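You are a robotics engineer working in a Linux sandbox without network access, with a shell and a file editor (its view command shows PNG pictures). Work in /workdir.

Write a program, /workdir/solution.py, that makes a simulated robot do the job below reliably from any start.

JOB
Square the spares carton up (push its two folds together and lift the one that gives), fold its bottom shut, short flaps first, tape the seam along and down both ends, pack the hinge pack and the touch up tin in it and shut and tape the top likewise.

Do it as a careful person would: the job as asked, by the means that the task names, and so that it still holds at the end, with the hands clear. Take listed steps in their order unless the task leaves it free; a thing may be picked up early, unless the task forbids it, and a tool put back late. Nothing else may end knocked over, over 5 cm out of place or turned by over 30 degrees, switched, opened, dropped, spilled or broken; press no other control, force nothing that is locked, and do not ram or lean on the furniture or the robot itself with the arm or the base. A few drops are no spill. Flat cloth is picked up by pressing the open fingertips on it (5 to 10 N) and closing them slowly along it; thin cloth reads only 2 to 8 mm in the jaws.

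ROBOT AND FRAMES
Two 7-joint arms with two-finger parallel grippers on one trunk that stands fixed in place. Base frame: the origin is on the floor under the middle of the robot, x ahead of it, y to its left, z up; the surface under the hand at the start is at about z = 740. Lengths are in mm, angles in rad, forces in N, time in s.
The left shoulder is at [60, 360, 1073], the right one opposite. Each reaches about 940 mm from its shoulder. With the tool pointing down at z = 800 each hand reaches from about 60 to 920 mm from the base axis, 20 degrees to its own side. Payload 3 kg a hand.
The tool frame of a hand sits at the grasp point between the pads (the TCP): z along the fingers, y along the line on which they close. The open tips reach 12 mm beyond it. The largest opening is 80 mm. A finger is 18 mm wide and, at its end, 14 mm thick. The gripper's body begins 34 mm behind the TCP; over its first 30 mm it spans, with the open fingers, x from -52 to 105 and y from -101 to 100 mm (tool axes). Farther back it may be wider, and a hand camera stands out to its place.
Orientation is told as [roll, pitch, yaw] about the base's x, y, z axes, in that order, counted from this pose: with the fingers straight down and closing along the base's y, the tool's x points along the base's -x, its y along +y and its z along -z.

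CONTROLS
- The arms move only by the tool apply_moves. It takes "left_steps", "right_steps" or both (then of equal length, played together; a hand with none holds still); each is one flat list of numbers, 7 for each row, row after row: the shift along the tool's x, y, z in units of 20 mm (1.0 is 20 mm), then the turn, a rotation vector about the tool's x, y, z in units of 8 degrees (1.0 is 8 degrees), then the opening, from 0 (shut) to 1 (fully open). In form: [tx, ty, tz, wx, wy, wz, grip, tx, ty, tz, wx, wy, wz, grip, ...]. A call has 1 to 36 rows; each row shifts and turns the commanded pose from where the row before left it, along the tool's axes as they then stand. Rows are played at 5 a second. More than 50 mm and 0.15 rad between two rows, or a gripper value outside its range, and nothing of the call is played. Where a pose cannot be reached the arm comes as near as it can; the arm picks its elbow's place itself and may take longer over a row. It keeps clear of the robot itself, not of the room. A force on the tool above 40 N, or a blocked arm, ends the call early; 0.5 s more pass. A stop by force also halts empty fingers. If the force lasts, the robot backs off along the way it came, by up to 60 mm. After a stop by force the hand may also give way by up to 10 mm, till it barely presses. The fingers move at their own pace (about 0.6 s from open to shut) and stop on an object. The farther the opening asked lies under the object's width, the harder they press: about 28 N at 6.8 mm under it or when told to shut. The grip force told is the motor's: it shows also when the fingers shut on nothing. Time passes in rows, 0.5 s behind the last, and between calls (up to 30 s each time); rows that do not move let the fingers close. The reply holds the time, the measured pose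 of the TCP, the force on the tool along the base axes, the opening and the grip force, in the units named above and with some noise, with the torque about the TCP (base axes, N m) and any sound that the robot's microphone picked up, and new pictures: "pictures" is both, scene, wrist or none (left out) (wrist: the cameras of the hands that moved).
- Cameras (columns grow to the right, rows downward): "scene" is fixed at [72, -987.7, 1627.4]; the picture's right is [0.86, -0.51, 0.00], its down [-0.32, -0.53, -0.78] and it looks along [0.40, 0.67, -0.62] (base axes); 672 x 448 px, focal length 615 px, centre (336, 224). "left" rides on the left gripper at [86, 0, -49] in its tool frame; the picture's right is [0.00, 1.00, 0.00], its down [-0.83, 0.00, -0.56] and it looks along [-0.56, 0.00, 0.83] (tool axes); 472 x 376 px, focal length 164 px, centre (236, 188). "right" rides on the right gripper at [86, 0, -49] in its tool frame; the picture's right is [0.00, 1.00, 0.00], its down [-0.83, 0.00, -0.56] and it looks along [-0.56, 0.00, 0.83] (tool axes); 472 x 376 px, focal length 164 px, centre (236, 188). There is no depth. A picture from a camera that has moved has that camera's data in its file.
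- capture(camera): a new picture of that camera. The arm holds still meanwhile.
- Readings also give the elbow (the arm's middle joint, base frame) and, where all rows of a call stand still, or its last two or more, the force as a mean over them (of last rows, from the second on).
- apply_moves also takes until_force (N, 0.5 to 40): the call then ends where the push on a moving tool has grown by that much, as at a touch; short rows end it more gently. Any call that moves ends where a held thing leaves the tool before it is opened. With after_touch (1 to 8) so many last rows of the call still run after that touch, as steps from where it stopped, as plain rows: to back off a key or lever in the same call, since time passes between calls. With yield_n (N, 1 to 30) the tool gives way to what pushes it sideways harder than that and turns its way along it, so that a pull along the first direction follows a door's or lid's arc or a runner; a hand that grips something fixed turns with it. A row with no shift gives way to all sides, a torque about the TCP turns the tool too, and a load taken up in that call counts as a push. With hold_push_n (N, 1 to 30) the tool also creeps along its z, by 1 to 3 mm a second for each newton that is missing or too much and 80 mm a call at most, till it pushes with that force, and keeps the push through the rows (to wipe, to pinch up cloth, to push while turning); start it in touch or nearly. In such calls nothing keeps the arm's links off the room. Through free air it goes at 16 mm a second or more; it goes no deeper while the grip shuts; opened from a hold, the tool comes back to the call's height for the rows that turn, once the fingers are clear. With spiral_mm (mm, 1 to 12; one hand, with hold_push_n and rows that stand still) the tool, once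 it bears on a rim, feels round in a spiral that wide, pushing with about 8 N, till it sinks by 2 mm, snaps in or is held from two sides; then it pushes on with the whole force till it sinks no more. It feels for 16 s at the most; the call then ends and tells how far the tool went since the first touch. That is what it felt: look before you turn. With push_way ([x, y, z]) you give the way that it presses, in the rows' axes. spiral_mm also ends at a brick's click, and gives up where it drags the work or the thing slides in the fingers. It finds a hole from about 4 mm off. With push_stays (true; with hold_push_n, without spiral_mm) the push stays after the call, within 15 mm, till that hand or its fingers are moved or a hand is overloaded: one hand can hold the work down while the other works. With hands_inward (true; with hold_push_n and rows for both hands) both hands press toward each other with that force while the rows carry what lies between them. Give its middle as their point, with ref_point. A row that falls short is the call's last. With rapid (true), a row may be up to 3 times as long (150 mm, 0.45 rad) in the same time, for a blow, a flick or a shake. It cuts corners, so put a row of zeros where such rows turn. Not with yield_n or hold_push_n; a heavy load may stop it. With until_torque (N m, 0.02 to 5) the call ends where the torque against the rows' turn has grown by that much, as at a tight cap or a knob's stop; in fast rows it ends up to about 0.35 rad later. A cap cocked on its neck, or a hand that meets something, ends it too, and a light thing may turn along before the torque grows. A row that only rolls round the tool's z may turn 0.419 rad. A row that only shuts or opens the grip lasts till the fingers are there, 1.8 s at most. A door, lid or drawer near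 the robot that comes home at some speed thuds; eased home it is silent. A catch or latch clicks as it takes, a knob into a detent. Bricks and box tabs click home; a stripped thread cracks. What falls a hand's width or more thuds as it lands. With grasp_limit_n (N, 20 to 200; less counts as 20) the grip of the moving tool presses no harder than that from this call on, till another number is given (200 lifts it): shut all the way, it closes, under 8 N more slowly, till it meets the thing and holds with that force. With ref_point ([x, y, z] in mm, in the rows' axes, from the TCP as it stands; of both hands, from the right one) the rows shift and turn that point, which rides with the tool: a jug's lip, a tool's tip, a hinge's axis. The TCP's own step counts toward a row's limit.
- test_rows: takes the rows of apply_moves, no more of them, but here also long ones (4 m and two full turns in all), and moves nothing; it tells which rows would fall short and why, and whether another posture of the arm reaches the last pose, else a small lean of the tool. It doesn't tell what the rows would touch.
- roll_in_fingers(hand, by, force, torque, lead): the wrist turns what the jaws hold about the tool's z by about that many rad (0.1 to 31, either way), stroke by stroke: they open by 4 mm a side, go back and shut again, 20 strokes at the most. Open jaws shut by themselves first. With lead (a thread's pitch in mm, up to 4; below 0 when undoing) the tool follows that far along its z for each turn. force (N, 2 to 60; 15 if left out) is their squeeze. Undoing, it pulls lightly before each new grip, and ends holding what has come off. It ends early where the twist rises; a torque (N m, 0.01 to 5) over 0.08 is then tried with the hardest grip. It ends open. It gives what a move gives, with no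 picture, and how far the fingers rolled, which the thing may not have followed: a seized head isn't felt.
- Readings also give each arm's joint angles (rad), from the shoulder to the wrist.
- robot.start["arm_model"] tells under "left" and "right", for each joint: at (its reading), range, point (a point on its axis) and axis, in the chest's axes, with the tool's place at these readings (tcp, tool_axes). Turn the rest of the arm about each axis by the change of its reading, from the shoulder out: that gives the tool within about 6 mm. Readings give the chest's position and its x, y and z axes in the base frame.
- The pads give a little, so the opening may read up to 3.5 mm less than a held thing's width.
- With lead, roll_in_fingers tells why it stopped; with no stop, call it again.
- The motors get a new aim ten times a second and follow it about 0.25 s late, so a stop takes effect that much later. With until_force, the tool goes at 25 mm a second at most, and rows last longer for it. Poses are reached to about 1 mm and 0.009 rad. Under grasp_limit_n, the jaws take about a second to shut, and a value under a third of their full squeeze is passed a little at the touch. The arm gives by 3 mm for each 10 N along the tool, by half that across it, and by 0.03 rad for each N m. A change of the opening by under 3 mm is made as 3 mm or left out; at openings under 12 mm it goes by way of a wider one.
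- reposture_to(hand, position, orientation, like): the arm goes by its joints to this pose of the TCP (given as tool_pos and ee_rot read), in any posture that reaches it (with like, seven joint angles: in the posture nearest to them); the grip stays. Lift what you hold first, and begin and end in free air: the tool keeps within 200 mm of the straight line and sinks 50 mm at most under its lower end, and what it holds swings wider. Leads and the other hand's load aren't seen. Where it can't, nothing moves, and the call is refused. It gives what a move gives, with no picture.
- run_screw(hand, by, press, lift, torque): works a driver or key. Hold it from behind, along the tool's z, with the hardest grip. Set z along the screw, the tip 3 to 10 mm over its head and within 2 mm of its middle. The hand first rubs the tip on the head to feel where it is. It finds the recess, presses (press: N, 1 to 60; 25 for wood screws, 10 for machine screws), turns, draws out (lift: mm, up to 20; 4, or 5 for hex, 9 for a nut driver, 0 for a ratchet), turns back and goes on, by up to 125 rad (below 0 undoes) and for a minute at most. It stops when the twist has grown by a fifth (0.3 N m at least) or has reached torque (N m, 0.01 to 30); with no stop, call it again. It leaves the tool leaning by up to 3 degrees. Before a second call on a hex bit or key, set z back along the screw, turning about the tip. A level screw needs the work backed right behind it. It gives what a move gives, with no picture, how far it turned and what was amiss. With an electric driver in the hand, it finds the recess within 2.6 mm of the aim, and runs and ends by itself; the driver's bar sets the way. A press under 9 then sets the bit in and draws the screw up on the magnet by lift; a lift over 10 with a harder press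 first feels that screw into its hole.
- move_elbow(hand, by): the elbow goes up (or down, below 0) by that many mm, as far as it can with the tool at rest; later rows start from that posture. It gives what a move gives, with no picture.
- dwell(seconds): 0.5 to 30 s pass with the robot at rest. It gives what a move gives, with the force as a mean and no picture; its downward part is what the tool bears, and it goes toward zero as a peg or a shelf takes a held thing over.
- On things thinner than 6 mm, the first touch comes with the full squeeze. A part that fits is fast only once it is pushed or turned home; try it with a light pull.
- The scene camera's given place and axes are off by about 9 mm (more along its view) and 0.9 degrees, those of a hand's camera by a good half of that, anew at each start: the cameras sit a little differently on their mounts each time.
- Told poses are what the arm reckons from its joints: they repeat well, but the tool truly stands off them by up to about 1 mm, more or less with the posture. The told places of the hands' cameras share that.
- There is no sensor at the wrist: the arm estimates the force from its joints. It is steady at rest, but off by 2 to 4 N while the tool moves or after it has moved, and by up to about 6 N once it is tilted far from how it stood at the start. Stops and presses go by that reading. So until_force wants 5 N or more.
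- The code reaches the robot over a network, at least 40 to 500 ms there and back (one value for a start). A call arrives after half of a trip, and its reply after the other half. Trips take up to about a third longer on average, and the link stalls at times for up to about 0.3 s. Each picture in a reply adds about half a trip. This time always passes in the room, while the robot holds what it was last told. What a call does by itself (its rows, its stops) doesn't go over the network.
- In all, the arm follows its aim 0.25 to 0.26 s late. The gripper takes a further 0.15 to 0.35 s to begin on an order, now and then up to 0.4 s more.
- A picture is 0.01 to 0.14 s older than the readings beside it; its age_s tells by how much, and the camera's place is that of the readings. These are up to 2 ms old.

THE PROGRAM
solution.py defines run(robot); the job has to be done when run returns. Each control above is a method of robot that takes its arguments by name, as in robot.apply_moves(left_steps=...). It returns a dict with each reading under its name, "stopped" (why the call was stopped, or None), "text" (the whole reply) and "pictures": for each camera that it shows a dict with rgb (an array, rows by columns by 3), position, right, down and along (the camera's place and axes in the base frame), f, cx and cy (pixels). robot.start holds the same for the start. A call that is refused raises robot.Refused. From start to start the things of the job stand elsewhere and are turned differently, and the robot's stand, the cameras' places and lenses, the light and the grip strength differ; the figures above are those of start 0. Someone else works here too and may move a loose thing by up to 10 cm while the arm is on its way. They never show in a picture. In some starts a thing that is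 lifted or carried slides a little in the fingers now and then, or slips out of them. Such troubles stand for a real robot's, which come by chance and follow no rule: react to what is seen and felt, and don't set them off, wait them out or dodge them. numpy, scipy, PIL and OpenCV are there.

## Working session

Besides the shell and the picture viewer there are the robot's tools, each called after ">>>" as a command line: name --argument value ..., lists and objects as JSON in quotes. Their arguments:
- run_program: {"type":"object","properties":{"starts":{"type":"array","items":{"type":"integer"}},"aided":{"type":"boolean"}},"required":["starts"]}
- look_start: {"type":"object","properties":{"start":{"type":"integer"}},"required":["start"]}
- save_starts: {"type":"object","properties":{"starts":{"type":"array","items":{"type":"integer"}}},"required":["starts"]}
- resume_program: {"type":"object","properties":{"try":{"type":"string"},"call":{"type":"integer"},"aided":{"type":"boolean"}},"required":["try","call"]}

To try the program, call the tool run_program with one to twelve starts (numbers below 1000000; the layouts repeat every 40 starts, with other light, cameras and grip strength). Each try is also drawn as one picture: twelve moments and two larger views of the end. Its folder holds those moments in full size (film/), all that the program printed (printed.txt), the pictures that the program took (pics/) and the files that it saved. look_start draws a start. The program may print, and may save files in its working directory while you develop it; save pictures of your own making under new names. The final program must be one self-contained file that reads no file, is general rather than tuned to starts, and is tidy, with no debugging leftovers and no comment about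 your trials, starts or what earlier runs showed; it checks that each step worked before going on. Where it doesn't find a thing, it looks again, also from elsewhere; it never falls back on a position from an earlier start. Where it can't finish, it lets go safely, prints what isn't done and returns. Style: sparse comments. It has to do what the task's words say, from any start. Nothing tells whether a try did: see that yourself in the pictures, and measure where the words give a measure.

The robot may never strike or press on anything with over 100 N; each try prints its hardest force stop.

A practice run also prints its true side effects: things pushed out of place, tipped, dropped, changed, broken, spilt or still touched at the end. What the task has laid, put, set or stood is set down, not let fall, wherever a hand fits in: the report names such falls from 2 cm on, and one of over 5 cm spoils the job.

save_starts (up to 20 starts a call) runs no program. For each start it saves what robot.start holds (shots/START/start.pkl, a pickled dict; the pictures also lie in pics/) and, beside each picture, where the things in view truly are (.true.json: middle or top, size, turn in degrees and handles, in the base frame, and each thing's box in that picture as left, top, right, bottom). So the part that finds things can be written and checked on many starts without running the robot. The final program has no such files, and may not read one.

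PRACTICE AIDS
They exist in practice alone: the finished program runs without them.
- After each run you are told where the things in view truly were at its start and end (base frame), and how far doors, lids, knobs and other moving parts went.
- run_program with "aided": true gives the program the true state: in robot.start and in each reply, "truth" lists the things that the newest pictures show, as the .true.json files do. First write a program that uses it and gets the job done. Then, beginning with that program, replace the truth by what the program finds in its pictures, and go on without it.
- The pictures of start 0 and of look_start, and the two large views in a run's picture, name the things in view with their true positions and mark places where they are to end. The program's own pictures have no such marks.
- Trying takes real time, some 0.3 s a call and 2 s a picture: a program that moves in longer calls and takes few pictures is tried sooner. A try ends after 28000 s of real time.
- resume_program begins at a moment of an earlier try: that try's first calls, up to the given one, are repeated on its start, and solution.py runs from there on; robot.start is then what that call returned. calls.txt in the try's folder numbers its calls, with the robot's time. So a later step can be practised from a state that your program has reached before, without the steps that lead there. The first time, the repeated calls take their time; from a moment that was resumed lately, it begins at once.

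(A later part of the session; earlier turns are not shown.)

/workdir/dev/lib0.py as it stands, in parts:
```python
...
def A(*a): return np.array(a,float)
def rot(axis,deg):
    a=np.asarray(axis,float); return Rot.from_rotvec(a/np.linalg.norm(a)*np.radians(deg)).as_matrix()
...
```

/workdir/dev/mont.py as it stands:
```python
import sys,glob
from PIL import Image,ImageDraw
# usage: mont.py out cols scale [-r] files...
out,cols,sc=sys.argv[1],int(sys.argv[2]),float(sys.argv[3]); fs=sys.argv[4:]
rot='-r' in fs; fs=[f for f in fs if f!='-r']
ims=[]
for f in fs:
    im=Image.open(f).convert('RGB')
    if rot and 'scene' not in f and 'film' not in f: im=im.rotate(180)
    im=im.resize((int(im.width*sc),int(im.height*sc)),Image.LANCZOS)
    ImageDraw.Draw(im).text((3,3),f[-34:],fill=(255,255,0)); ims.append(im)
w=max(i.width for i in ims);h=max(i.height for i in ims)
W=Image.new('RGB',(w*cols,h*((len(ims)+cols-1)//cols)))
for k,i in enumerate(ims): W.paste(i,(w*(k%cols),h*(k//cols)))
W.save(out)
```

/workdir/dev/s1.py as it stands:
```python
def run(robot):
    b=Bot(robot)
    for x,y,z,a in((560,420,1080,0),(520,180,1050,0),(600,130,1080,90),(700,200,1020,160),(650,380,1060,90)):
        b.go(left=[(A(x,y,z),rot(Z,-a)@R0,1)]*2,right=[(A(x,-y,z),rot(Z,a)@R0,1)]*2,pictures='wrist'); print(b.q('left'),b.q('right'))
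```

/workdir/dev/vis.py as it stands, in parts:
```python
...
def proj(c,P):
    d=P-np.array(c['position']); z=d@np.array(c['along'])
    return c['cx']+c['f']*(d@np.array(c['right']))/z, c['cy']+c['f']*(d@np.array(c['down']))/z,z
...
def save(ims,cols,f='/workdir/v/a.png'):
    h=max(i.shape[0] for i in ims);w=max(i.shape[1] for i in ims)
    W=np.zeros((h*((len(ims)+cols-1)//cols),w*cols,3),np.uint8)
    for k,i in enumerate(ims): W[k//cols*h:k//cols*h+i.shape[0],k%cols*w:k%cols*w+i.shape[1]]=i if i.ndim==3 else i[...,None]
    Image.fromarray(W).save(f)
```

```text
truly, at the start (base frame, mm): hinge pack middle [729.0, 234.0, 760.0], turned 157.0 degrees; spares carton inside top [770.0, 24.0, 813.0], turned 175.0 degrees; touch up tin middle [827.0, 142.0, 769.0], turned 117.0 degrees; circuit breaker middle [685.0, 425.0, 778.0], turned -90.0 degrees; spares carton back top flap middle [619.0, -89.0, 751.0], turned to 0.0 degrees (shut 90.0, open 0.0); spares carton right top flap middle [589.0, -82.0, 744.0], turned to -0.0 degrees (shut 90.0, open 0.0); circuit breaker middle [685.0, 475.0, 778.0], turned -90.0 degrees; thumb screw middle [585.0, 510.0, 758.0], turned -90.0 degrees; spares carton back wall middle [627.0, -5.0, 751.0], turned to 178.0 degrees (shut 90.0, open 0.0); fault current switch middle [685.0, 540.0, 778.0], turned -90.0 degrees; spares carton back bottom flap middle [635.0, 78.0, 751.0], turned to 0.0 degrees (shut 90.0, open 0.0); circuit breaker middle [815.0, 440.0, 778.0], turned -90.0 degrees; spares carton front top flap middle [758.0, -102.0, 742.0], turned to 0.0 degrees (shut 90.0, open 0.0); spares carton left top flap middle [789.0, -101.0, 748.0], turned to 0.0 degrees (shut 90.0, open 0.0); circuit breaker middle [815.0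, 490.0, 778.0], turned -90.0 degrees; blue tape gun middle [757.0, -393.0, 769.0], turned 25.0 degrees
truly, at the end (base frame, mm): hinge pack middle [729.0, 234.0, 760.0], turned 157.0 degrees; spares carton inside top [770.0, 24.0, 813.0], turned 175.0 degrees; touch up tin middle [827.0, 142.0, 769.0], turned 117.0 degrees; circuit breaker middle [685.0, 425.0, 778.0], turned -90.0 degrees; circuit breaker middle [685.0, 475.0, 778.0], turned -90.0 degrees; blue tape gun middle [757.0, -393.0, 769.0], turned 25.0 degrees; thumb screw middle [585.0, 510.0, 758.0], turned -90.0 degrees; fault current switch middle [685.0, 540.0, 778.0], turned -90.0 degrees; circuit breaker middle [815.0, 440.0, 778.0], turned -90.0 degrees; circuit breaker middle [815.0, 490.0, 778.0], turned -90.0 degrees; circuit breaker middle [815.0, 540.0, 778.0], turned -90.0 degrees; spares carton back top flap middle [619.0, -89.0, 751.0], turned to 0.0 degrees (shut 90.0, open 0.0); spares carton back bottom flap middle [635.0, 78.0, 751.0], turned to 0.0 degrees (shut 90.0, open 0.0); spares carton front top flap middle [758.0, -102.0, 742.0], turned to 0.0 degrees (shut 90.0, open 0.0); spares carton right top flap middle [589.0, -82.0, 744.0], turned to -0.0 degrees (shut 90.0, open 0.0); spares carton left top flap middle [789.0, -101.0, 748.0], turned to 0.0 degrees (shut 90.0, open 0.0)
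truly, parts that move: spares carton back top flap turns from 90 (shut) to 0 (open) degrees: 0 at the start, 0 to 0 on the way, 0 at the end; spares carton right top flap turns from 90 (shut) to 0 (open) degrees: -0 at the start, -0 to -0 on the way, -0 at the end; spares carton back wall turns from 90 (shut) to 0 (open) degrees: 178 at the start, 178 to 178 on the way, 178 at the end; spares carton back bottom flap turns from 90 (shut) to 0 (open) degrees: 0 at the start, 0 to 0 on the way, 0 at the end; spares carton front top flap turns from 90 (shut) to 0 (open) degrees: 0 at the start, 0 to 0 on the way, 0 at the end; spares carton left top flap turns from 90 (shut) to 0 (open) degrees: 0 at the start, 0 to 0 on the way, 0 at the end; spares carton front bottom flap turns from 90 (shut) to 0 (open) degrees: 0 at the start, 0 to 0 on the way, 0 at the end; spares carton left bottom flap turns from 90 (shut) to 0 (open) degrees: 0 at the start, 0 to 0 on the way, 0 at the end

start 58: the program ran to its end; ended at 14 s after 5 calls; force stops 0; side effects: none; picture: runs/039_start58/film.png
truly, at the start (base frame, mm): spares carton middle [601.0, -161.0, 742.0], turned 27.0 degrees; hinge pack middle [551.0, 69.0, 760.0], turned 11.0 degrees; spares carton inside top [620.0, -198.0, 813.0], turned 27.0 degrees; touch up tin middle [707.0, 123.0, 769.0], turned 32.0 degrees; blue tape gun middle [678.0, -415.0, 769.0], turned 7.0 degrees; thumb screw middle [535.0, 510.0, 758.0], turned -90.0 degrees; spares carton left bottom flap middle [610.0, -245.0, 748.0], turned to 0.0 degrees (shut 90.0, open 0.0); spares carton front bottom flap middle [639.0, -235.0, 742.0], turned to 0.0 degrees (shut 90.0, open 0.0); fault current switch middle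 [635.0, 540.0, 778.0], turned -90.0 degrees; spares carton left wall middle [574.0, -174.0, 748.0], turned to 2.0 degrees (shut 90.0, open 0.0); circuit breaker middle [635.0, 475.0, 778.0], turned -90.0 degrees; circuit breaker middle [635.0, 425.0, 778.0], turned -90.0 degrees; spares carton back bottom flap middle [764.0, -172.0, 751.0], turned to 0.0 degrees (shut 90.0, open 0.0); spares carton left top flap middle [538.0, -103.0, 748.0], turned to 0.0 degrees (shut 90.0, open 0.0); spares carton front top flap middle [563.0, -86.0, 742.0], turned to 0.0 degrees (shut 90.0, open 0.0); spares carton back wall middle [726.0, -97.0, 751.0], turned to 178.0 degrees (shut 90.0, open 0.0)
truly, at the end (base frame, mm): hinge pack middle [551.0, 69.0, 760.0], turned 11.0 degrees; spares carton inside top [620.0, -198.0, 813.0], turned 27.0 degrees; touch up tin middle [707.0, 123.0, 769.0], turned 32.0 degrees; circuit breaker middle [635.0, 425.0, 778.0], turned -90.0 degrees; blue tape gun middle [678.0, -415.0, 769.0], turned 7.0 degrees; circuit breaker middle [635.0, 475.0, 778.0], turned -90.0 degrees; circuit breaker middle [765.0, 440.0, 778.0], turned -90.0 degrees; circuit breaker middle [765.0, 490.0, 778.0], turned -90.0 degrees; fault current switch middle [635.0, 540.0, 778.0], turned -90.0 degrees; spares carton left bottom flap middle [610.0, -245.0, 748.0], turned to 0.0 degrees (shut 90.0, open 0.0); thumb screw middle [535.0, 510.0, 758.0], turned -90.0 degrees; spares carton front bottom flap middle [639.0, -235.0, 742.0], turned to 0.0 degrees (shut 90.0, open 0.0); circuit breaker middle [765.0, 540.0, 778.0], turned -90.0 degrees; spares carton left wall middle [574.0, -174.0, 748.0], turned to 2.0 degrees (shut 90.0, open 0.0); spares carton back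 bottom flap middle [764.0, -172.0, 751.0], turned to 0.0 degrees (shut 90.0, open 0.0); spares carton leaflet middle [973.0, -222.0, 873.0], turned -84.0 degrees
truly, parts that move: spares carton left bottom flap turns from 90 (shut) to 0 (open) degrees: 0 at the start, 0 to 0 on the way, 0 at the end; spares carton front bottom flap turns from 90 (shut) to 0 (open) degrees: 0 at the start, 0 to 0 on the way, 0 at the end; spares carton left wall turns from 90 (shut) to 0 (open) degrees: 2 at the start, 2 to 2 on the way, 2 at the end; spares carton back bottom flap turns from 90 (shut) to 0 (open) degrees: 0 at the start, 0 to 0 on the way, 0 at the end; spares carton left top flap turns from 90 (shut) to 0 (open) degrees: 0 at the start, 0 to 0 on the way, 0 at the end; spares carton front top flap turns from 90 (shut) to 0 (open) degrees: 0 at the start, 0 to 0 on the way, 0 at the end; spares carton back wall turns from 90 (shut) to 0 (open) degrees: 178 at the start, 178 to 178 on the way, 178 at the end; spares carton back top flap turns from 90 (shut) to 0 (open) degrees: 0 at the start, 0 to 0 on the way, 0 at the end

start 61: the program ran to its end; ended at 16 s after 5 calls; force stops 0; side effects: none; picture: runs/039_start61/film.png
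truly, at the start (base frame, mm): hinge pack middle [548.0, 226.0, 760.0], turned -129.0 degrees; spares carton inside top [706.0, 148.0, 813.0], turned -100.0 degrees; touch up tin middle [560.0, 57.0, 769.0], turned 64.0 degrees; circuit breaker middle [635.0, 475.0, 778.0], turned -90.0 degrees; circuit breaker middle [635.0, 525.0, 778.0], turned -90.0 degrees; thumb screw middle [535.0, 560.0, 758.0], turned -90.0 degrees; fault current switch middle [635.0, 590.0, 778.0], turned -90.0 degrees; spares carton back bottom flap middle [640.0, 18.0, 751.0], turned to 0.0 degrees (shut 90.0, open 0.0); circuit breaker middle [765.0, 490.0, 778.0], turned -90.0 degrees; blue tape gun middle [641.0, -294.0, 769.0], turned 10.0 degrees; circuit breaker middle [765.0, 540.0, 778.0], turned -90.0 degrees; spares carton back wall middle [723.0, 3.0, 751.0], turned to 178.0 degrees (shut 90.0, open 0.0); circuit breaker middle [765.0, 590.0, 778.0], turned -90.0 degrees; spares carton left bottom flap middle [674.0, 185.0, 748.0], turned to 0.0 degrees (shut 90.0, open 0.0); spares carton back top flap middle [805.0, -12.0, 751.0], turned to 0.0 degrees (shut 90.0, open 0.0); spares carton front bottom flap middle [665.0, 156.0, 742.0], turned to 0.0 degrees (shut 90.0, open 0.0)
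truly, at the end (base frame, mm): spares carton middle [748.0, 141.0, 742.0], turned -100.0 degrees; hinge pack middle [548.0, 226.0, 760.0], turned -129.0 degrees; spares carton inside top [706.0, 148.0, 813.0], turned -100.0 degrees; touch up tin middle [560.0, 57.0, 769.0], turned 64.0 degrees; circuit breaker middle [635.0, 475.0, 778.0], turned -90.0 degrees; blue tape gun middle [641.0, -294.0, 769.0], turned 10.0 degrees; circuit breaker middle [635.0, 525.0, 778.0], turned -90.0 degrees; circuit breaker middle [765.0, 490.0, 778.0], turned -90.0 degrees; circuit breaker middle [765.0, 540.0, 778.0], turned -90.0 degrees; fault current switch middle [635.0, 590.0, 778.0], turned -90.0 degrees; thumb screw middle [535.0, 560.0, 758.0], turned -90.0 degrees; spares carton left bottom flap middle [674.0, 185.0, 748.0], turned to 0.0 degrees (shut 90.0, open 0.0); circuit breaker middle [765.0, 590.0, 778.0], turned -90.0 degrees; spares carton left wall middle [753.0, 171.0, 748.0], turned to 2.0 degrees (shut 90.0, open 0.0); spares carton front bottom flap middle [665.0, 156.0, 742.0], turned to 0.0 degrees (shut 90.0, open 0.0); spares carton left top flap middle [832.0, 156.0, 748.0], turned to 0.0 degrees (shut 90.0, open 0.0)
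truly, parts that move: spares carton back bottom flap turns from 90 (shut) to 0 (open) degrees: 0 at the start, 0 to 0 on the way, 0 at the end; spares carton back wall turns from 90 (shut) to 0 (open) degrees: 178 at the start, 178 to 178 on the way, 178 at the end; spares carton left bottom flap turns from 90 (shut) to 0 (open) degrees: 0 at the start, 0 to 0 on the way, 0 at the end; spares carton back top flap turns from 90 (shut) to 0 (open) degrees: 0 at the start, 0 to 0 on the way, 0 at the end; spares carton front bottom flap turns from 90 (shut) to 0 (open) degrees: 0 at the start, 0 to 0 on the way, 0 at the end; spares carton left wall turns from 90 (shut) to 0 (open) degrees: 2 at the start, 2 to 2 on the way, 2 at the end; spares carton left top flap turns from 90 (shut) to 0 (open) degrees: 0 at the start, 0 to 0 on the way, 0 at the end; spares carton front top flap turns from 90 (shut) to 0 (open) degrees: 0 at the start, 0 to 0 on the way, 0 at the end

start 71: the program ran to its end; ended at 16 s after 5 calls; force stops 0; side effects: none; picture: runs/039_start71/film.png
truly, at the start (base frame, mm): hinge pack middle [573.0, 92.0, 760.0], turned -104.0 degrees; spares carton inside top [754.0, -124.0, 813.0], turned -178.0 degrees; touch up tin middle [753.0, 6.0, 769.0], turned 105.0 degrees; spares carton right top flap middle [589.0, -253.0, 744.0], turned to -0.0 degrees (shut 90.0, open 0.0); spares carton back top flap middle [620.0, -256.0, 751.0], turned to 0.0 degrees (shut 90.0, open 0.0); spares carton right wall middle [586.0, -174.0, 744.0], turned to 2.0 degrees (shut 90.0, open 0.0); circuit breaker middle [635.0, 325.0, 778.0], turned -90.0 degrees; spares carton back wall middle [616.0, -172.0, 751.0], turned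 to 178.0 degrees (shut 90.0, open 0.0); circuit breaker middle [635.0, 375.0, 778.0], turned -90.0 degrees; blue tape gun middle [659.0, -546.0, 769.0], turned 10.0 degrees; thumb screw middle [535.0, 410.0, 758.0], turned -90.0 degrees; spares carton right bottom flap middle [583.0, -94.0, 744.0], turned to -0.0 degrees (shut 90.0, open 0.0); spares carton front top flap middle [759.0, -250.0, 742.0], turned to 0.0 degrees (shut 90.0, open 0.0); spares carton back bottom flap middle [613.0, -89.0, 751.0], turned to 0.0 degrees (shut 90.0, open 0.0); circuit breaker middle [765.0, 340.0, 778.0], turned -90.0 degrees; fault current switch middle [635.0, 440.0, 778.0], turned -90.0 degrees
truly, at the end (base frame, mm): hinge pack middle [573.0, 92.0, 760.0], turned -104.0 degrees; spares carton inside top [754.0, -124.0, 813.0], turned -178.0 degrees; touch up tin middle [753.0, 6.0, 769.0], turned 105.0 degrees; circuit breaker middle [635.0, 375.0, 778.0], turned -90.0 degrees; circuit breaker middle [635.0, 325.0, 778.0], turned -90.0 degrees; fault current switch middle [635.0, 440.0, 778.0], turned -90.0 degrees; circuit breaker middle [765.0, 390.0, 778.0], turned -90.0 degrees; circuit breaker middle [765.0, 340.0, 778.0], turned -90.0 degrees; circuit breaker middle [765.0, 440.0, 778.0], turned -90.0 degrees; thumb screw middle [535.0, 410.0, 758.0], turned -90.0 degrees; blue tape gun middle [659.0, -546.0, 769.0], turned 10.0 degrees; spares carton back top flap middle [620.0, -256.0, 751.0], turned to 0.0 degrees (shut 90.0, open 0.0); spares carton front top flap middle [759.0, -250.0, 742.0], turned to 0.0 degrees (shut 90.0, open 0.0); spares carton left top flap middle [789.0, -245.0, 748.0], turned to 0.0 degrees (shut 90.0, open 0.0); spares carton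 back wall middle [616.0, -172.0, 751.0], turned to 178.0 degrees (shut 90.0, open 0.0); spares carton left wall middle [786.0, -165.0, 748.0], turned to 2.0 degrees (shut 90.0, open 0.0)
truly, parts that move: spares carton right top flap turns from 90 (shut) to 0 (open) degrees: -0 at the start, -0 to -0 on the way, -0 at the end; spares carton back top flap turns from 90 (shut) to 0 (open) degrees: 0 at the start, 0 to 0 on the way, 0 at the end; spares carton right wall turns from 90 (shut) to 0 (open) degrees: 2 at the start, 2 to 2 on the way, 2 at the end; spares carton back wall turns from 90 (shut) to 0 (open) degrees: 178 at the start, 178 to 178 on the way, 178 at the end; spares carton right bottom flap turns from 90 (shut) to 0 (open) degrees: -0 at the start, -0 to -0 on the way, -0 at the end; spares carton front top flap turns from 90 (shut) to 0 (open) degrees: 0 at the start, 0 to 0 on the way, 0 at the end; spares carton back bottom flap turns from 90 (shut) to 0 (open) degrees: 0 at the start, 0 to 0 on the way, 0 at the end; spares carton left top flap turns from 90 (shut) to 0 (open) degrees: 0 at the start, 0 to 0 on the way, 0 at the end

start 72: the program ran to its end; ended at 15 s after 5 calls; force stops 0; side effects: none; picture: runs/039_start72/film.png
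truly, at the start (base frame, mm): spares carton middle [593.0, 90.0, 742.0], turned -17.0 degrees; hinge pack middle [629.0, 275.0, 760.0], turned -81.0 degrees; spares carton inside top [581.0, 49.0, 813.0], turned -17.0 degrees; touch up tin middle [544.0, 361.0, 769.0], turned 155.0 degrees; spares carton left bottom flap middle [541.0, 22.0, 748.0], turned to 0.0 degrees (shut 90.0, open 0.0); spares carton front bottom flap middle [569.0, 9.0, 742.0], turned to 0.0 degrees (shut 90.0, open 0.0); spares carton left wall middle [564.0, 98.0, 748.0], turned to 2.0 degrees (shut 90.0, open 0.0); spares carton back bottom flap middle [702.0, -31.0, 751.0], turned to 0.0 degrees (shut 90.0, open 0.0); circuit breaker middle [635.0, 525.0, 778.0], turned -90.0 degrees; spares carton left top flap middle [588.0, 175.0, 748.0], turned to 0.0 degrees (shut 90.0, open 0.0); spares carton back wall middle [727.0, 49.0, 751.0], turned to 178.0 degrees (shut 90.0, open 0.0); circuit breaker middle [635.0, 575.0, 778.0], turned -90.0 degrees; spares carton front top flap middle [618.0, 170.0, 742.0], turned to 0.0 degrees (shut 90.0, open 0.0); thumb screw middle [535.0, 610.0, 758.0], turned -90.0 degrees; spares carton back top flap middle [751.0, 129.0, 751.0], turned to 0.0 degrees (shut 90.0, open 0.0); fault current switch middle [635.0, 640.0, 778.0], turned -90.0 degrees
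truly, at the end (base frame, mm): hinge pack middle [629.0, 275.0, 760.0], turned -81.0 degrees; spares carton inside top [581.0, 49.0, 813.0], turned -17.0 degrees; touch up tin middle [544.0, 361.0, 769.0], turned 155.0 degrees; blue tape gun middle [713.0, -355.0, 769.0], turned 0.0 degrees; circuit breaker middle [635.0, 525.0, 778.0], turned -90.0 degrees; circuit breaker middle [635.0, 575.0, 778.0], turned -90.0 degrees; circuit breaker middle [765.0, 540.0, 778.0], turned -90.0 degrees; circuit breaker middle [765.0, 590.0, 778.0], turned -90.0 degrees; spares carton left top flap middle [588.0, 175.0, 748.0], turned to 0.0 degrees (shut 90.0, open 0.0); spares carton front top flap middle [618.0, 170.0, 742.0], turned to 0.0 degrees (shut 90.0, open 0.0); fault current switch middle [635.0, 640.0, 778.0], turned -90.0 degrees; circuit breaker middle [765.0, 640.0, 778.0], turned -90.0 degrees; spares carton back top flap middle [751.0, 129.0, 751.0], turned to 0.0 degrees (shut 90.0, open 0.0); spares carton left wall middle [564.0, 98.0, 748.0], turned to 2.0 degrees (shut 90.0, open 0.0)
truly, parts that move: spares carton left bottom flap turns from 90 (shut) to 0 (open) degrees: 0 at the start, 0 to 0 on the way, 0 at the end; spares carton front bottom flap turns from 90 (shut) to 0 (open) degrees: 0 at the start, 0 to 0 on the way, 0 at the end; spares carton left wall turns from 90 (shut) to 0 (open) degrees: 2 at the start, 2 to 2 on the way, 2 at the end; spares carton back bottom flap turns from 90 (shut) to 0 (open) degrees: 0 at the start, 0 to 0 on the way, 0 at the end; spares carton left top flap turns from 90 (shut) to 0 (open) degrees: 0 at the start, 0 to 0 on the way, 0 at the end; spares carton back wall turns from 90 (shut) to 0 (open) degrees: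 178 at the start, 178 to 178 on the way, 178 at the end; spares carton front top flap turns from 90 (shut) to 0 (open) degrees: 0 at the start, 0 to 0 on the way, 0 at the end; spares carton back top flap turns from 90 (shut) to 0 (open) degrees: 0 at the start, 0 to 0 on the way, 0 at the end

start 73: the program ran to its end; ended at 18 s after 5 calls; force stops 0; side effects: none; picture: runs/039_start73/film.png
truly, at the start (base frame, mm): spares carton middle [736.0, -55.0, 742.0], turned -89.0 degrees; hinge pack middle [662.0, 218.0, 760.0], turned 137.0 degrees; spares carton inside top [694.0, -56.0, 813.0], turned -89.0 degrees; touch up tin middle [796.0, 127.0, 769.0], turned 160.0 degrees; circuit breaker middle [635.0, 375.0, 778.0], turned -90.0 degrees; circuit breaker middle [635.0, 425.0, 778.0], turned -90.0 degrees; thumb screw middle [535.0, 460.0, 758.0], turned -90.0 degrees; fault current switch middle [635.0, 490.0, 778.0], turned -90.0 degrees; circuit breaker middle [765.0, 390.0, 778.0], turned -90.0 degrees; circuit breaker middle [765.0, 440.0, 778.0], turned -90.0 degrees; circuit breaker middle [765.0, 490.0, 778.0], turned -90.0 degrees; spares carton back bottom flap middle [656.0, -197.0, 751.0], turned to 0.0 degrees (shut 90.0, open 0.0); spares carton right bottom flap middle [660.0, -227.0, 744.0], turned to -0.0 degrees (shut 90.0, open 0.0); spares carton front bottom flap middle [653.0, -57.0, 742.0], turned to 0.0 degrees (shut 90.0, open 0.0); spares carton left bottom flap middle [656.0, -27.0, 748.0], turned to 0.0 degrees (shut 90.0, open 0.0); spares carton back wall middle [740.0, -195.0, 751.0], turned to 178.0 degrees (shut 90.0, open 0.0)
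truly, at the end (base frame, mm): hinge pack middle [662.0, 218.0, 760.0], turned 137.0 degrees; spares carton inside top [694.0, -56.0, 813.0], turned -89.0 degrees; touch up tin middle [796.0, 127.0, 769.0], turned 160.0 degrees; circuit breaker middle [635.0, 375.0, 778.0], turned -90.0 degrees; circuit breaker middle [635.0, 425.0, 778.0], turned -90.0 degrees; blue tape gun middle [674.0, -425.0, 769.0], turned 0.0 degrees; fault current switch middle [635.0, 490.0, 778.0], turned -90.0 degrees; circuit breaker middle [765.0, 390.0, 778.0], turned -90.0 degrees; circuit breaker middle [765.0, 440.0, 778.0], turned -90.0 degrees; thumb screw middle [535.0, 460.0, 758.0], turned -90.0 degrees; circuit breaker middle [765.0, 490.0, 778.0], turned -90.0 degrees; spares carton right bottom flap middle [660.0, -227.0, 744.0], turned to -0.0 degrees (shut 90.0, open 0.0); spares carton back bottom flap middle [656.0, -197.0, 751.0], turned to 0.0 degrees (shut 90.0, open 0.0); spares carton right wall middle [740.0, -225.0, 744.0], turned to 2.0 degrees (shut 90.0, open 0.0); spares carton back wall middle [740.0, -195.0, 751.0], turned to 178.0 degrees (shut 90.0, open 0.0); spares carton back top flap middle [823.0, -193.0, 751.0], turned to 0.0 degrees (shut 90.0, open 0.0)
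truly, parts that move: spares carton back bottom flap turns from 90 (shut) to 0 (open) degrees: 0 at the start, 0 to 0 on the way, 0 at the end; spares carton right bottom flap turns from 90 (shut) to 0 (open) degrees: -0 at the start, -0 to -0 on the way, -0 at the end; spares carton front bottom flap turns from 90 (shut) to 0 (open) degrees: 0 at the start, 0 to 0 on the way, 0 at the end; spares carton left bottom flap turns from 90 (shut) to 0 (open) degrees: 0 at the start, 0 to 0 on the way, 0 at the end; spares carton back wall turns from 90 (shut) to 0 (open) degrees: 178 at the start, 178 to 178 on the way, 178 at the end; spares carton right wall turns from 90 (shut) to 0 (open) degrees: 2 at the start, 2 to 2 on the way, 2 at the end; spares carton left wall turns from 90 (shut) to 0 (open) degrees: 2 at the start, 2 to 2 on the way, 2 at the end; spares carton back top flap turns from 90 (shut) to 0 (open) degrees: 0 at the start, 0 to 0 on the way, 0 at the end

start 74: the program ran to its end; ended at 17 s after 5 calls; force stops 0; side effects: none; picture: runs/039_start74/film.png
truly, at the start (base frame, mm): spares carton middle [608.0, -106.0, 742.0], turned -102.0 degrees; hinge pack middle [658.0, 125.0, 760.0], turned 26.0 degrees; spares carton inside top [566.0, -98.0, 813.0], turned -102.0 degrees; touch up tin middle [734.0, -4.0, 769.0], turned -178.0 degrees; spares carton back bottom flap middle [497.0, -226.0, 751.0], turned to 0.0 degrees (shut 90.0, open 0.0); spares carton right bottom flap middle [494.0, -256.0, 744.0], turned to -0.0 degrees (shut 90.0, open 0.0); spares carton back wall middle [579.0, -243.0, 751.0], turned to 178.0 degrees (shut 90.0, open 0.0); spares carton right wall middle [572.0, -273.0, 744.0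], turned to 2.0 degrees (shut 90.0, open 0.0); spares carton front bottom flap middle [525.0, -89.0, 742.0], turned to 0.0 degrees (shut 90.0, open 0.0); spares carton left bottom flap middle [536.0, -60.0, 748.0], turned to 0.0 degrees (shut 90.0, open 0.0); spares carton back top flap middle [661.0, -260.0, 751.0], turned to 0.0 degrees (shut 90.0, open 0.0); spares carton left wall middle [614.0, -77.0, 748.0], turned to 2.0 degrees (shut 90.0, open 0.0); circuit breaker middle [635.0, 325.0, 778.0], turned -90.0 degrees; spares carton right top flap middle [651.0, -289.0, 744.0], turned to -0.0 degrees (shut 90.0, open 0.0); spares carton front top flap middle [690.0, -124.0, 742.0], turned to 0.0 degrees (shut 90.0, open 0.0); circuit breaker middle [635.0, 375.0, 778.0], turned -90.0 degrees
truly, at the end (base frame, mm): hinge pack middle [658.0, 125.0, 760.0], turned 26.0 degrees; spares carton inside top [566.0, -98.0, 813.0], turned -102.0 degrees; touch up tin middle [734.0, -4.0, 769.0], turned -178.0 degrees; circuit breaker middle [635.0, 375.0, 778.0], turned -90.0 degrees; circuit breaker middle [635.0, 325.0, 778.0], turned -90.0 degrees; fault current switch middle [635.0, 440.0, 778.0], turned -90.0 degrees; circuit breaker middle [765.0, 390.0, 778.0], turned -90.0 degrees; circuit breaker middle [765.0, 340.0, 778.0], turned -90.0 degrees; circuit breaker middle [765.0, 440.0, 778.0], turned -90.0 degrees; thumb screw middle [535.0, 410.0, 758.0], turned -90.0 degrees; spares carton right top flap middle [651.0, -289.0, 744.0], turned to -0.0 degrees (shut 90.0, open 0.0); spares carton back top flap middle [661.0, -260.0, 751.0], turned to 0.0 degrees (shut 90.0, open 0.0); blue tape gun middle [712.0, -542.0, 769.0], turned 7.0 degrees; spares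 carton right wall middle [572.0, -273.0, 744.0], turned to 2.0 degrees (shut 90.0, open 0.0); spares carton back wall middle [579.0, -243.0, 751.0], turned to 178.0 degrees (shut 90.0, open 0.0); spares carton right bottom flap middle [494.0, -256.0, 744.0], turned to -0.0 degrees (shut 90.0, open 0.0)
truly, parts that move: spares carton back bottom flap turns from 90 (shut) to 0 (open) degrees: 0 at the start, 0 to 0 on the way, 0 at the end; spares carton right bottom flap turns from 90 (shut) to 0 (open) degrees: -0 at the start, -0 to -0 on the way, -0 at the end; spares carton back wall turns from 90 (shut) to 0 (open) degrees: 178 at the start, 178 to 178 on the way, 178 at the end; spares carton right wall turns from 90 (shut) to 0 (open) degrees: 2 at the start, 2 to 2 on the way, 2 at the end; spares carton front bottom flap turns from 90 (shut) to 0 (open) degrees: 0 at the start, 0 to 0 on the way, 0 at the end; spares carton left bottom flap turns from 90 (shut) to 0 (open) degrees: 0 at the start, 0 to 0 on the way, 0 at the end; spares carton back top flap turns from 90 (shut) to 0 (open) degrees: 0 at the start, 0 to 0 on the way, 0 at the end; spares carton left wall turns from 90 (shut) to 0 (open) degrees: 2 at the start, 2 to 2 on the way, 2 at the end

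start 35: the program ran to its end; ended at 14 s after 5 calls; force stops 0; side effects: none; picture: runs/039_start35/film.png
truly, at the start (base frame, mm): spares carton middle [624.0, -99.0, 742.0], turned -63.0 degrees; hinge pack middle [698.0, 113.0, 760.0], turned 53.0 degrees; spares carton inside top [586.0, -119.0, 813.0], turned -63.0 degrees; touch up tin middle [818.0, 56.0, 769.0], turned 137.0 degrees; spares carton back bottom flap middle [614.0, -262.0, 751.0], turned to 0.0 degrees (shut 90.0, open 0.0); spares carton front bottom flap middle [549.0, -138.0, 742.0], turned to 0.0 degrees (shut 90.0, open 0.0); spares carton back wall middle [688.0, -223.0, 751.0], turned to 178.0 degrees (shut 90.0, open 0.0); circuit breaker middle [685.0, 375.0, 778.0], turned -90.0 degrees; spares carton left bottom flap middle [539.0, -109.0, 748.0], turned to 0.0 degrees (shut 90.0, open 0.0); circuit breaker middle [685.0, 425.0, 778.0], turned -90.0 degrees; thumb screw middle [585.0, 460.0, 758.0], turned -90.0 degrees; spares carton left wall middle [610.0, -73.0, 748.0], turned to 2.0 degrees (shut 90.0, open 0.0); spares carton back top flap middle [763.0, -185.0, 751.0], turned to 0.0 degrees (shut 90.0, open 0.0); blue tape gun middle [701.0, -527.0, 769.0], turned 8.0 degrees; spares carton left top flap middle [681.0, -36.0, 748.0], turned to 0.0 degrees (shut 90.0, open 0.0); fault current switch middle [685.0, 490.0, 778.0], turned -90.0 degrees
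truly, at the end (base frame, mm): hinge pack middle [698.0, 113.0, 760.0], turned 53.0 degrees; spares carton inside top [586.0, -119.0, 813.0], turned -63.0 degrees; touch up tin middle [818.0, 56.0, 769.0], turned 137.0 degrees; circuit breaker middle [685.0, 375.0, 778.0], turned -90.0 degrees; circuit breaker middle [685.0, 425.0, 778.0], turned -90.0 degrees; fault current switch middle [685.0, 490.0, 778.0], turned -90.0 degrees; thumb screw middle [585.0, 460.0, 758.0], turned -90.0 degrees; circuit breaker middle [815.0, 390.0, 778.0], turned -90.0 degrees; blue tape gun middle [701.0, -527.0, 769.0], turned 8.0 degrees; spares carton back bottom flap middle [614.0, -262.0, 751.0], turned to 0.0 degrees (shut 90.0, open 0.0); circuit breaker middle [815.0, 440.0, 778.0], turned -90.0 degrees; spares carton back wall middle [688.0, -223.0, 751.0], turned to 178.0 degrees (shut 90.0, open 0.0); circuit breaker middle [815.0, 490.0, 778.0], turned -90.0 degrees; spares carton back top flap middle [763.0, -185.0, 751.0], turned to 0.0 degrees (shut 90.0, open 0.0); spares carton front bottom flap middle [549.0, -138.0, 742.0], turned to 0.0 degrees (shut 90.0, open 0.0); spares carton left bottom flap middle [539.0, -109.0, 748.0], turned to 0.0 degrees (shut 90.0, open 0.0)
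truly, parts that move: spares carton back bottom flap turns from 90 (shut) to 0 (open) degrees: 0 at the start, 0 to 0 on the way, 0 at the end; spares carton front bottom flap turns from 90 (shut) to 0 (open) degrees: 0 at the start, 0 to 0 on the way, 0 at the end; spares carton back wall turns from 90 (shut) to 0 (open) degrees: 178 at the start, 178 to 178 on the way, 178 at the end; spares carton left bottom flap turns from 90 (shut) to 0 (open) degrees: 0 at the start, 0 to 0 on the way, 0 at the end; spares carton left wall turns from 90 (shut) to 0 (open) degrees: 2 at the start, 2 to 2 on the way, 2 at the end; spares carton back top flap turns from 90 (shut) to 0 (open) degrees: 0 at the start, 0 to 0 on the way, 0 at the end; spares carton left top flap turns from 90 (shut) to 0 (open) degrees: 0 at the start, 0 to 0 on the way, 0 at the end; spares carton front top flap turns from 90 (shut) to 0 (open) degrees: 0 at the start, 0 to 0 on the way, 0 at the end

start 78: the program ran to its end; ended at 13 s after 5 calls; force stops 0; side effects: none; picture: runs/039_start78/film.png
truly, at the start (base frame, mm): spares carton middle [714.0, -89.0, 742.0], turned -69.0 degrees; hinge pack middle [592.0, 109.0, 760.0], turned 12.0 degrees; spares carton inside top [674.0, -104.0, 813.0], turned -69.0 degrees; touch up tin middle [807.0, 111.0, 769.0], turned -133.0 degrees; circuit breaker middle [635.0, 375.0, 778.0], turned -90.0 degrees; spares carton back bottom flap middle [684.0, -249.0, 751.0], turned to 0.0 degrees (shut 90.0, open 0.0); spares carton front bottom flap middle [635.0, -118.0, 742.0], turned to 0.0 degrees (shut 90.0, open 0.0); spares carton left bottom flap middle [628.0, -89.0, 748.0], turned to 0.0 degrees (shut 90.0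, open 0.0); circuit breaker middle [635.0, 425.0, 778.0], turned -90.0 degrees; thumb screw middle [535.0, 460.0, 758.0], turned -90.0 degrees; spares carton back wall middle [763.0, -220.0, 751.0], turned to 178.0 degrees (shut 90.0, open 0.0); spares carton left wall middle [703.0, -61.0, 748.0], turned to 2.0 degrees (shut 90.0, open 0.0); fault current switch middle [635.0, 490.0, 778.0], turned -90.0 degrees; circuit breaker middle [765.0, 390.0, 778.0], turned -90.0 degrees; blue tape gun middle [647.0, -467.0, 769.0], turned 23.0 degrees; circuit breaker middle [765.0, 440.0, 778.0], turned -90.0 degrees
truly, at the end (base frame, mm): hinge pack middle [592.0, 109.0, 760.0], turned 12.0 degrees; spares carton inside top [674.0, -104.0, 813.0], turned -69.0 degrees; touch up tin middle [807.0, 111.0, 769.0], turned -133.0 degrees; circuit breaker middle [635.0, 375.0, 778.0], turned -90.0 degrees; circuit breaker middle [635.0, 425.0, 778.0], turned -90.0 degrees; blue tape gun middle [647.0, -467.0, 769.0], turned 23.0 degrees; fault current switch middle [635.0, 490.0, 778.0], turned -90.0 degrees; circuit breaker middle [765.0, 390.0, 778.0], turned -90.0 degrees; circuit breaker middle [765.0, 440.0, 778.0], turned -90.0 degrees; thumb screw middle [535.0, 460.0, 758.0], turned -90.0 degrees; circuit breaker middle [765.0, 490.0, 778.0], turned -90.0 degrees; spares carton back bottom flap middle [684.0, -249.0, 751.0], turned to 0.0 degrees (shut 90.0, open 0.0); spares carton back wall middle [763.0, -220.0, 751.0], turned to 178.0 degrees (shut 90.0, open 0.0); spares carton back top flap middle [841.0, -190.0, 751.0], turned to 0.0 degrees (shut 90.0, open 0.0); spares carton front bottom flap middle [635.0, -118.0, 742.0], turned to 0.0 degrees (shut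 90.0, open 0.0); spares carton left bottom flap middle [628.0, -89.0, 748.0], turned to 0.0 degrees (shut 90.0, open 0.0)
truly, parts that move: spares carton back bottom flap turns from 90 (shut) to 0 (open) degrees: 0 at the start, 0 to 0 on the way, 0 at the end; spares carton front bottom flap turns from 90 (shut) to 0 (open) degrees: 0 at the start, 0 to 0 on the way, 0 at the end; spares carton left bottom flap turns from 90 (shut) to 0 (open) degrees: 0 at the start, 0 to 0 on the way, 0 at the end; spares carton back wall turns from 90 (shut) to 0 (open) degrees: 178 at the start, 178 to 178 on the way, 178 at the end; spares carton left wall turns from 90 (shut) to 0 (open) degrees: 2 at the start, 2 to 2 on the way, 2 at the end; spares carton left top flap turns from 90 (shut) to 0 (open) degrees: 0 at the start, 0 to 0 on the way, 0 at the end; spares carton front top flap turns from 90 (shut) to 0 (open) degrees: 0 at the start, 0 to 0 on the way, 0 at the end; spares carton back top flap turns from 90 (shut) to 0 (open) degrees: 0 at the start, 0 to 0 on the way, 0 at the end
```

```bash
cd /workdir
cat > dev/log.py <<'E'
import pickle,glob,sys
def dirs(n): return sorted(glob.glob(f'/workdir/runs/{int(n):03d}_*'))
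def load(d):
    if not isinstance(d,str): d=dirs(d)[0]
    L=[]
    with open(d+'/log.pkl','rb') as f:
        while True:
            try: L.append(pickle.load(f))
            except EOFError: break
    return L
E
cat runs/039_*/out.txt | awk 'NR%5==3'; grep -h reach runs/039_*/out.txt; ls runs/039_start74/pics | grep png | tr '\n' ' '; python3 dev/mont.py v/a.png 4 0.85 -r $(ls runs/039_start74/pics/*left.png runs/039_start74/pics/*right.png)
```

```text
[ 0.22  0.12  0.19  1.9  -0.02  1.13 -1.15] [ 0.18  0.12  0.24  1.91 -0.04  1.13 -1.14]
[ 0.23  0.12  0.18  1.9  -0.02  1.13 -1.15] [ 0.2   0.12  0.21  1.91 -0.02  1.12 -1.15]
[ 0.17  0.12  0.25  1.9  -0.03  1.13 -1.14] [ 0.23  0.12  0.18  1.9  -0.02  1.13 -1.15]
[ 0.21  0.12  0.2   1.9  -0.03  1.13 -1.15] [ 0.2   0.11  0.21  1.91 -0.02  1.12 -1.15]
[ 0.19  0.11  0.23  1.91 -0.03  1.12 -1.15] [ 0.27  0.12  0.14  1.9  -0.02  1.13 -1.16]
[-0.11  0.13  0.54  1.9  -0.07  1.13 -1.11] [ 0.14  0.12  0.27  1.9  -0.04  1.13 -1.14]
[ 0.11  0.12  0.3   1.9  -0.03  1.13 -1.15] [ 0.31  0.12  0.09  1.9  -0.01  1.13 -1.16]
[ 0.24  0.12  0.17  1.9  -0.02  1.13 -1.15] [ 0.2   0.12  0.21  1.9  -0.03  1.13 -1.15]
[ 0.2   0.11  0.21  1.91 -0.03  1.12 -1.15] [ 0.35  0.12  0.05  1.9  -0.01  1.13 -1.16]
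[ 0.22  0.11  0.19  1.9  -0.02  1.13 -1.15] [ 0.26  0.11  0.14  1.9  -0.02  1.13 -1.15]
[ 0.31  0.11  0.1   1.9  -0.01  1.13 -1.16] [ 0.26  0.11  0.15  1.91 -0.02  1.13 -1.16]
[ 0.18  0.11  0.23  1.91 -0.03  1.12 -1.15] [ 0.24  0.12  0.17  1.9  -0.02  1.13 -1.16]
000_left.png 000_right.png 000_scene.png 001_left.png 001_right.png 002_left.png 002_right.png 004_left.png 004_right.png 005_left.png 005_right.png 007_left.png 007_right.png 
```

View /workdir/v/a.png

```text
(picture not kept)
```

```bash
cd /workdir; cat > dev/data.py <<'E'
import sys; sys.path.insert(0,'/workdir/dev')
from log import *; from lib0 import *; from vis import save,proj,rect
def truth(L):
    T={}
    for n,r,kw in L:
        if isinstance(r,dict):
            for t in r.get('truth',[]): T[t['name']]=t
    return T
def poses(T):
    o={}
    t=T['spares carton inside']; o['flat']=np.r_[(A(*t['top'])+rot(Z,t['yaw'])@A(70,42,0))[:2],t['yaw']]
    for k,n in(('pack','hinge pack'),('tin','touch up tin')): o[k]=np.r_[T[n]['centre'][:2],T[n]['yaw']]
    t=T['blue tape gun']; o['gun']=np.r_[t['handles'][0][:2],t['yaw']]
    return o
def views(L): return [(h,r) for n,r,kw in L if isinstance(r,dict) for h in('left','right') if h in r.get('pictures',{})]
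E
python3 - <<'E'
import sys; sys.path.insert(0,'dev')
from data import *; import cv2
ims=[]
for d in dirs(39):
    L=load(d); P=poses(truth(L)); print(d[-7:],{k:v.round() for k,v in P.items()})
    row=[]
    for k,z,vs in(('pack',760,((2,'left'),(3,'left'),(4,'left'))),('tin',770,((2,'left'),(3,'left'),(4,'left'))),('gun',769,((1,'right'),(2,'right')))):
        for i,h in vs:
            c=L[i][1]['pictures'][h]; p=A(*P[k][:2],z)+(rot(Z,P[k][2])@A(95,15,0) if k=='gun' else 0); u,v,_=proj(c,p)
            n=150 if k=='gun' else 64
            row.append(cv2.resize(cv2.getRectSubPix(c['rgb'],(n,n),(float(np.clip(u,0,471)),float(np.clip(v,0,375)))),(100,100),interpolation=cv2.INTER_CUBIC)[::-1,::-1])
    ims.append(np.hstack(row))
save(ims,2)
E
```

```text
start35 {'flat': array([ 655., -162.,  -63.]), 'pack': array([698., 113.,  53.]), 'tin': array([818.,  56., 137.]), 'gun': array([ 611., -557.,    8.])}
start40 {'flat': array([ 692., -275., -100.]), 'pack': array([542., 132., 125.]), 'tin': array([648.,  19., -95.]), 'gun': array([ 604., -539.,   -9.])}
start43 {'flat': array([ 668., -121., -125.]), 'pack': array([571., 284.,  95.]), 'tin': array([755., 282.,  49.]), 'gun': array([ 646., -400.,    1.])}
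start47 {'flat': array([ 686., -164.,  -39.]), 'pack': array([697., 140., -84.]), 'tin': array([524., 161.,  96.]), 'gun': array([ 643., -542.,   36.])}
start56 {'flat': array([697., -12., 175.]), 'pack': array([729., 234., 157.]), 'tin': array([827., 142., 117.]), 'gun': array([ 679., -448.,   25.])}
start58 {'flat': array([ 663., -129.,   27.]), 'pack': array([551.,  69.,  11.]), 'tin': array([707., 123.,  32.]), 'gun': array([ 587., -444.,    7.])}
start61 {'flat': array([ 735.,   72., -100.]), 'pack': array([ 548.,  226., -129.]), 'tin': array([560.,  57.,  64.]), 'gun': array([ 552., -328.,   10.])}
start71 {'flat': array([ 686., -168., -178.]), 'pack': array([ 573.,   92., -104.]), 'tin': array([753.,   6., 105.]), 'gun': array([ 570., -579.,   10.])}
start72 {'flat': array([660.,  69., -17.]), 'pack': array([629., 275., -81.]), 'tin': array([544., 361., 155.]), 'gun': array([ 619., -371.,    0.])}
start73 {'flat': array([ 737., -125.,  -89.]), 'pack': array([662., 218., 137.]), 'tin': array([796., 127., 160.]), 'gun': array([ 580., -442.,    0.])}
start74 {'flat': array([ 593., -175., -102.]), 'pack': array([658., 125.,  26.]), 'tin': array([ 734.,   -4., -178.]), 'gun': array([ 621., -571.,    7.])}
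start78 {'flat': array([ 738., -154.,  -69.]), 'pack': array([592., 109.,  12.]), 'tin': array([ 807.,  111., -133.]), 'gun': array([ 568., -519.,   23.])}
```

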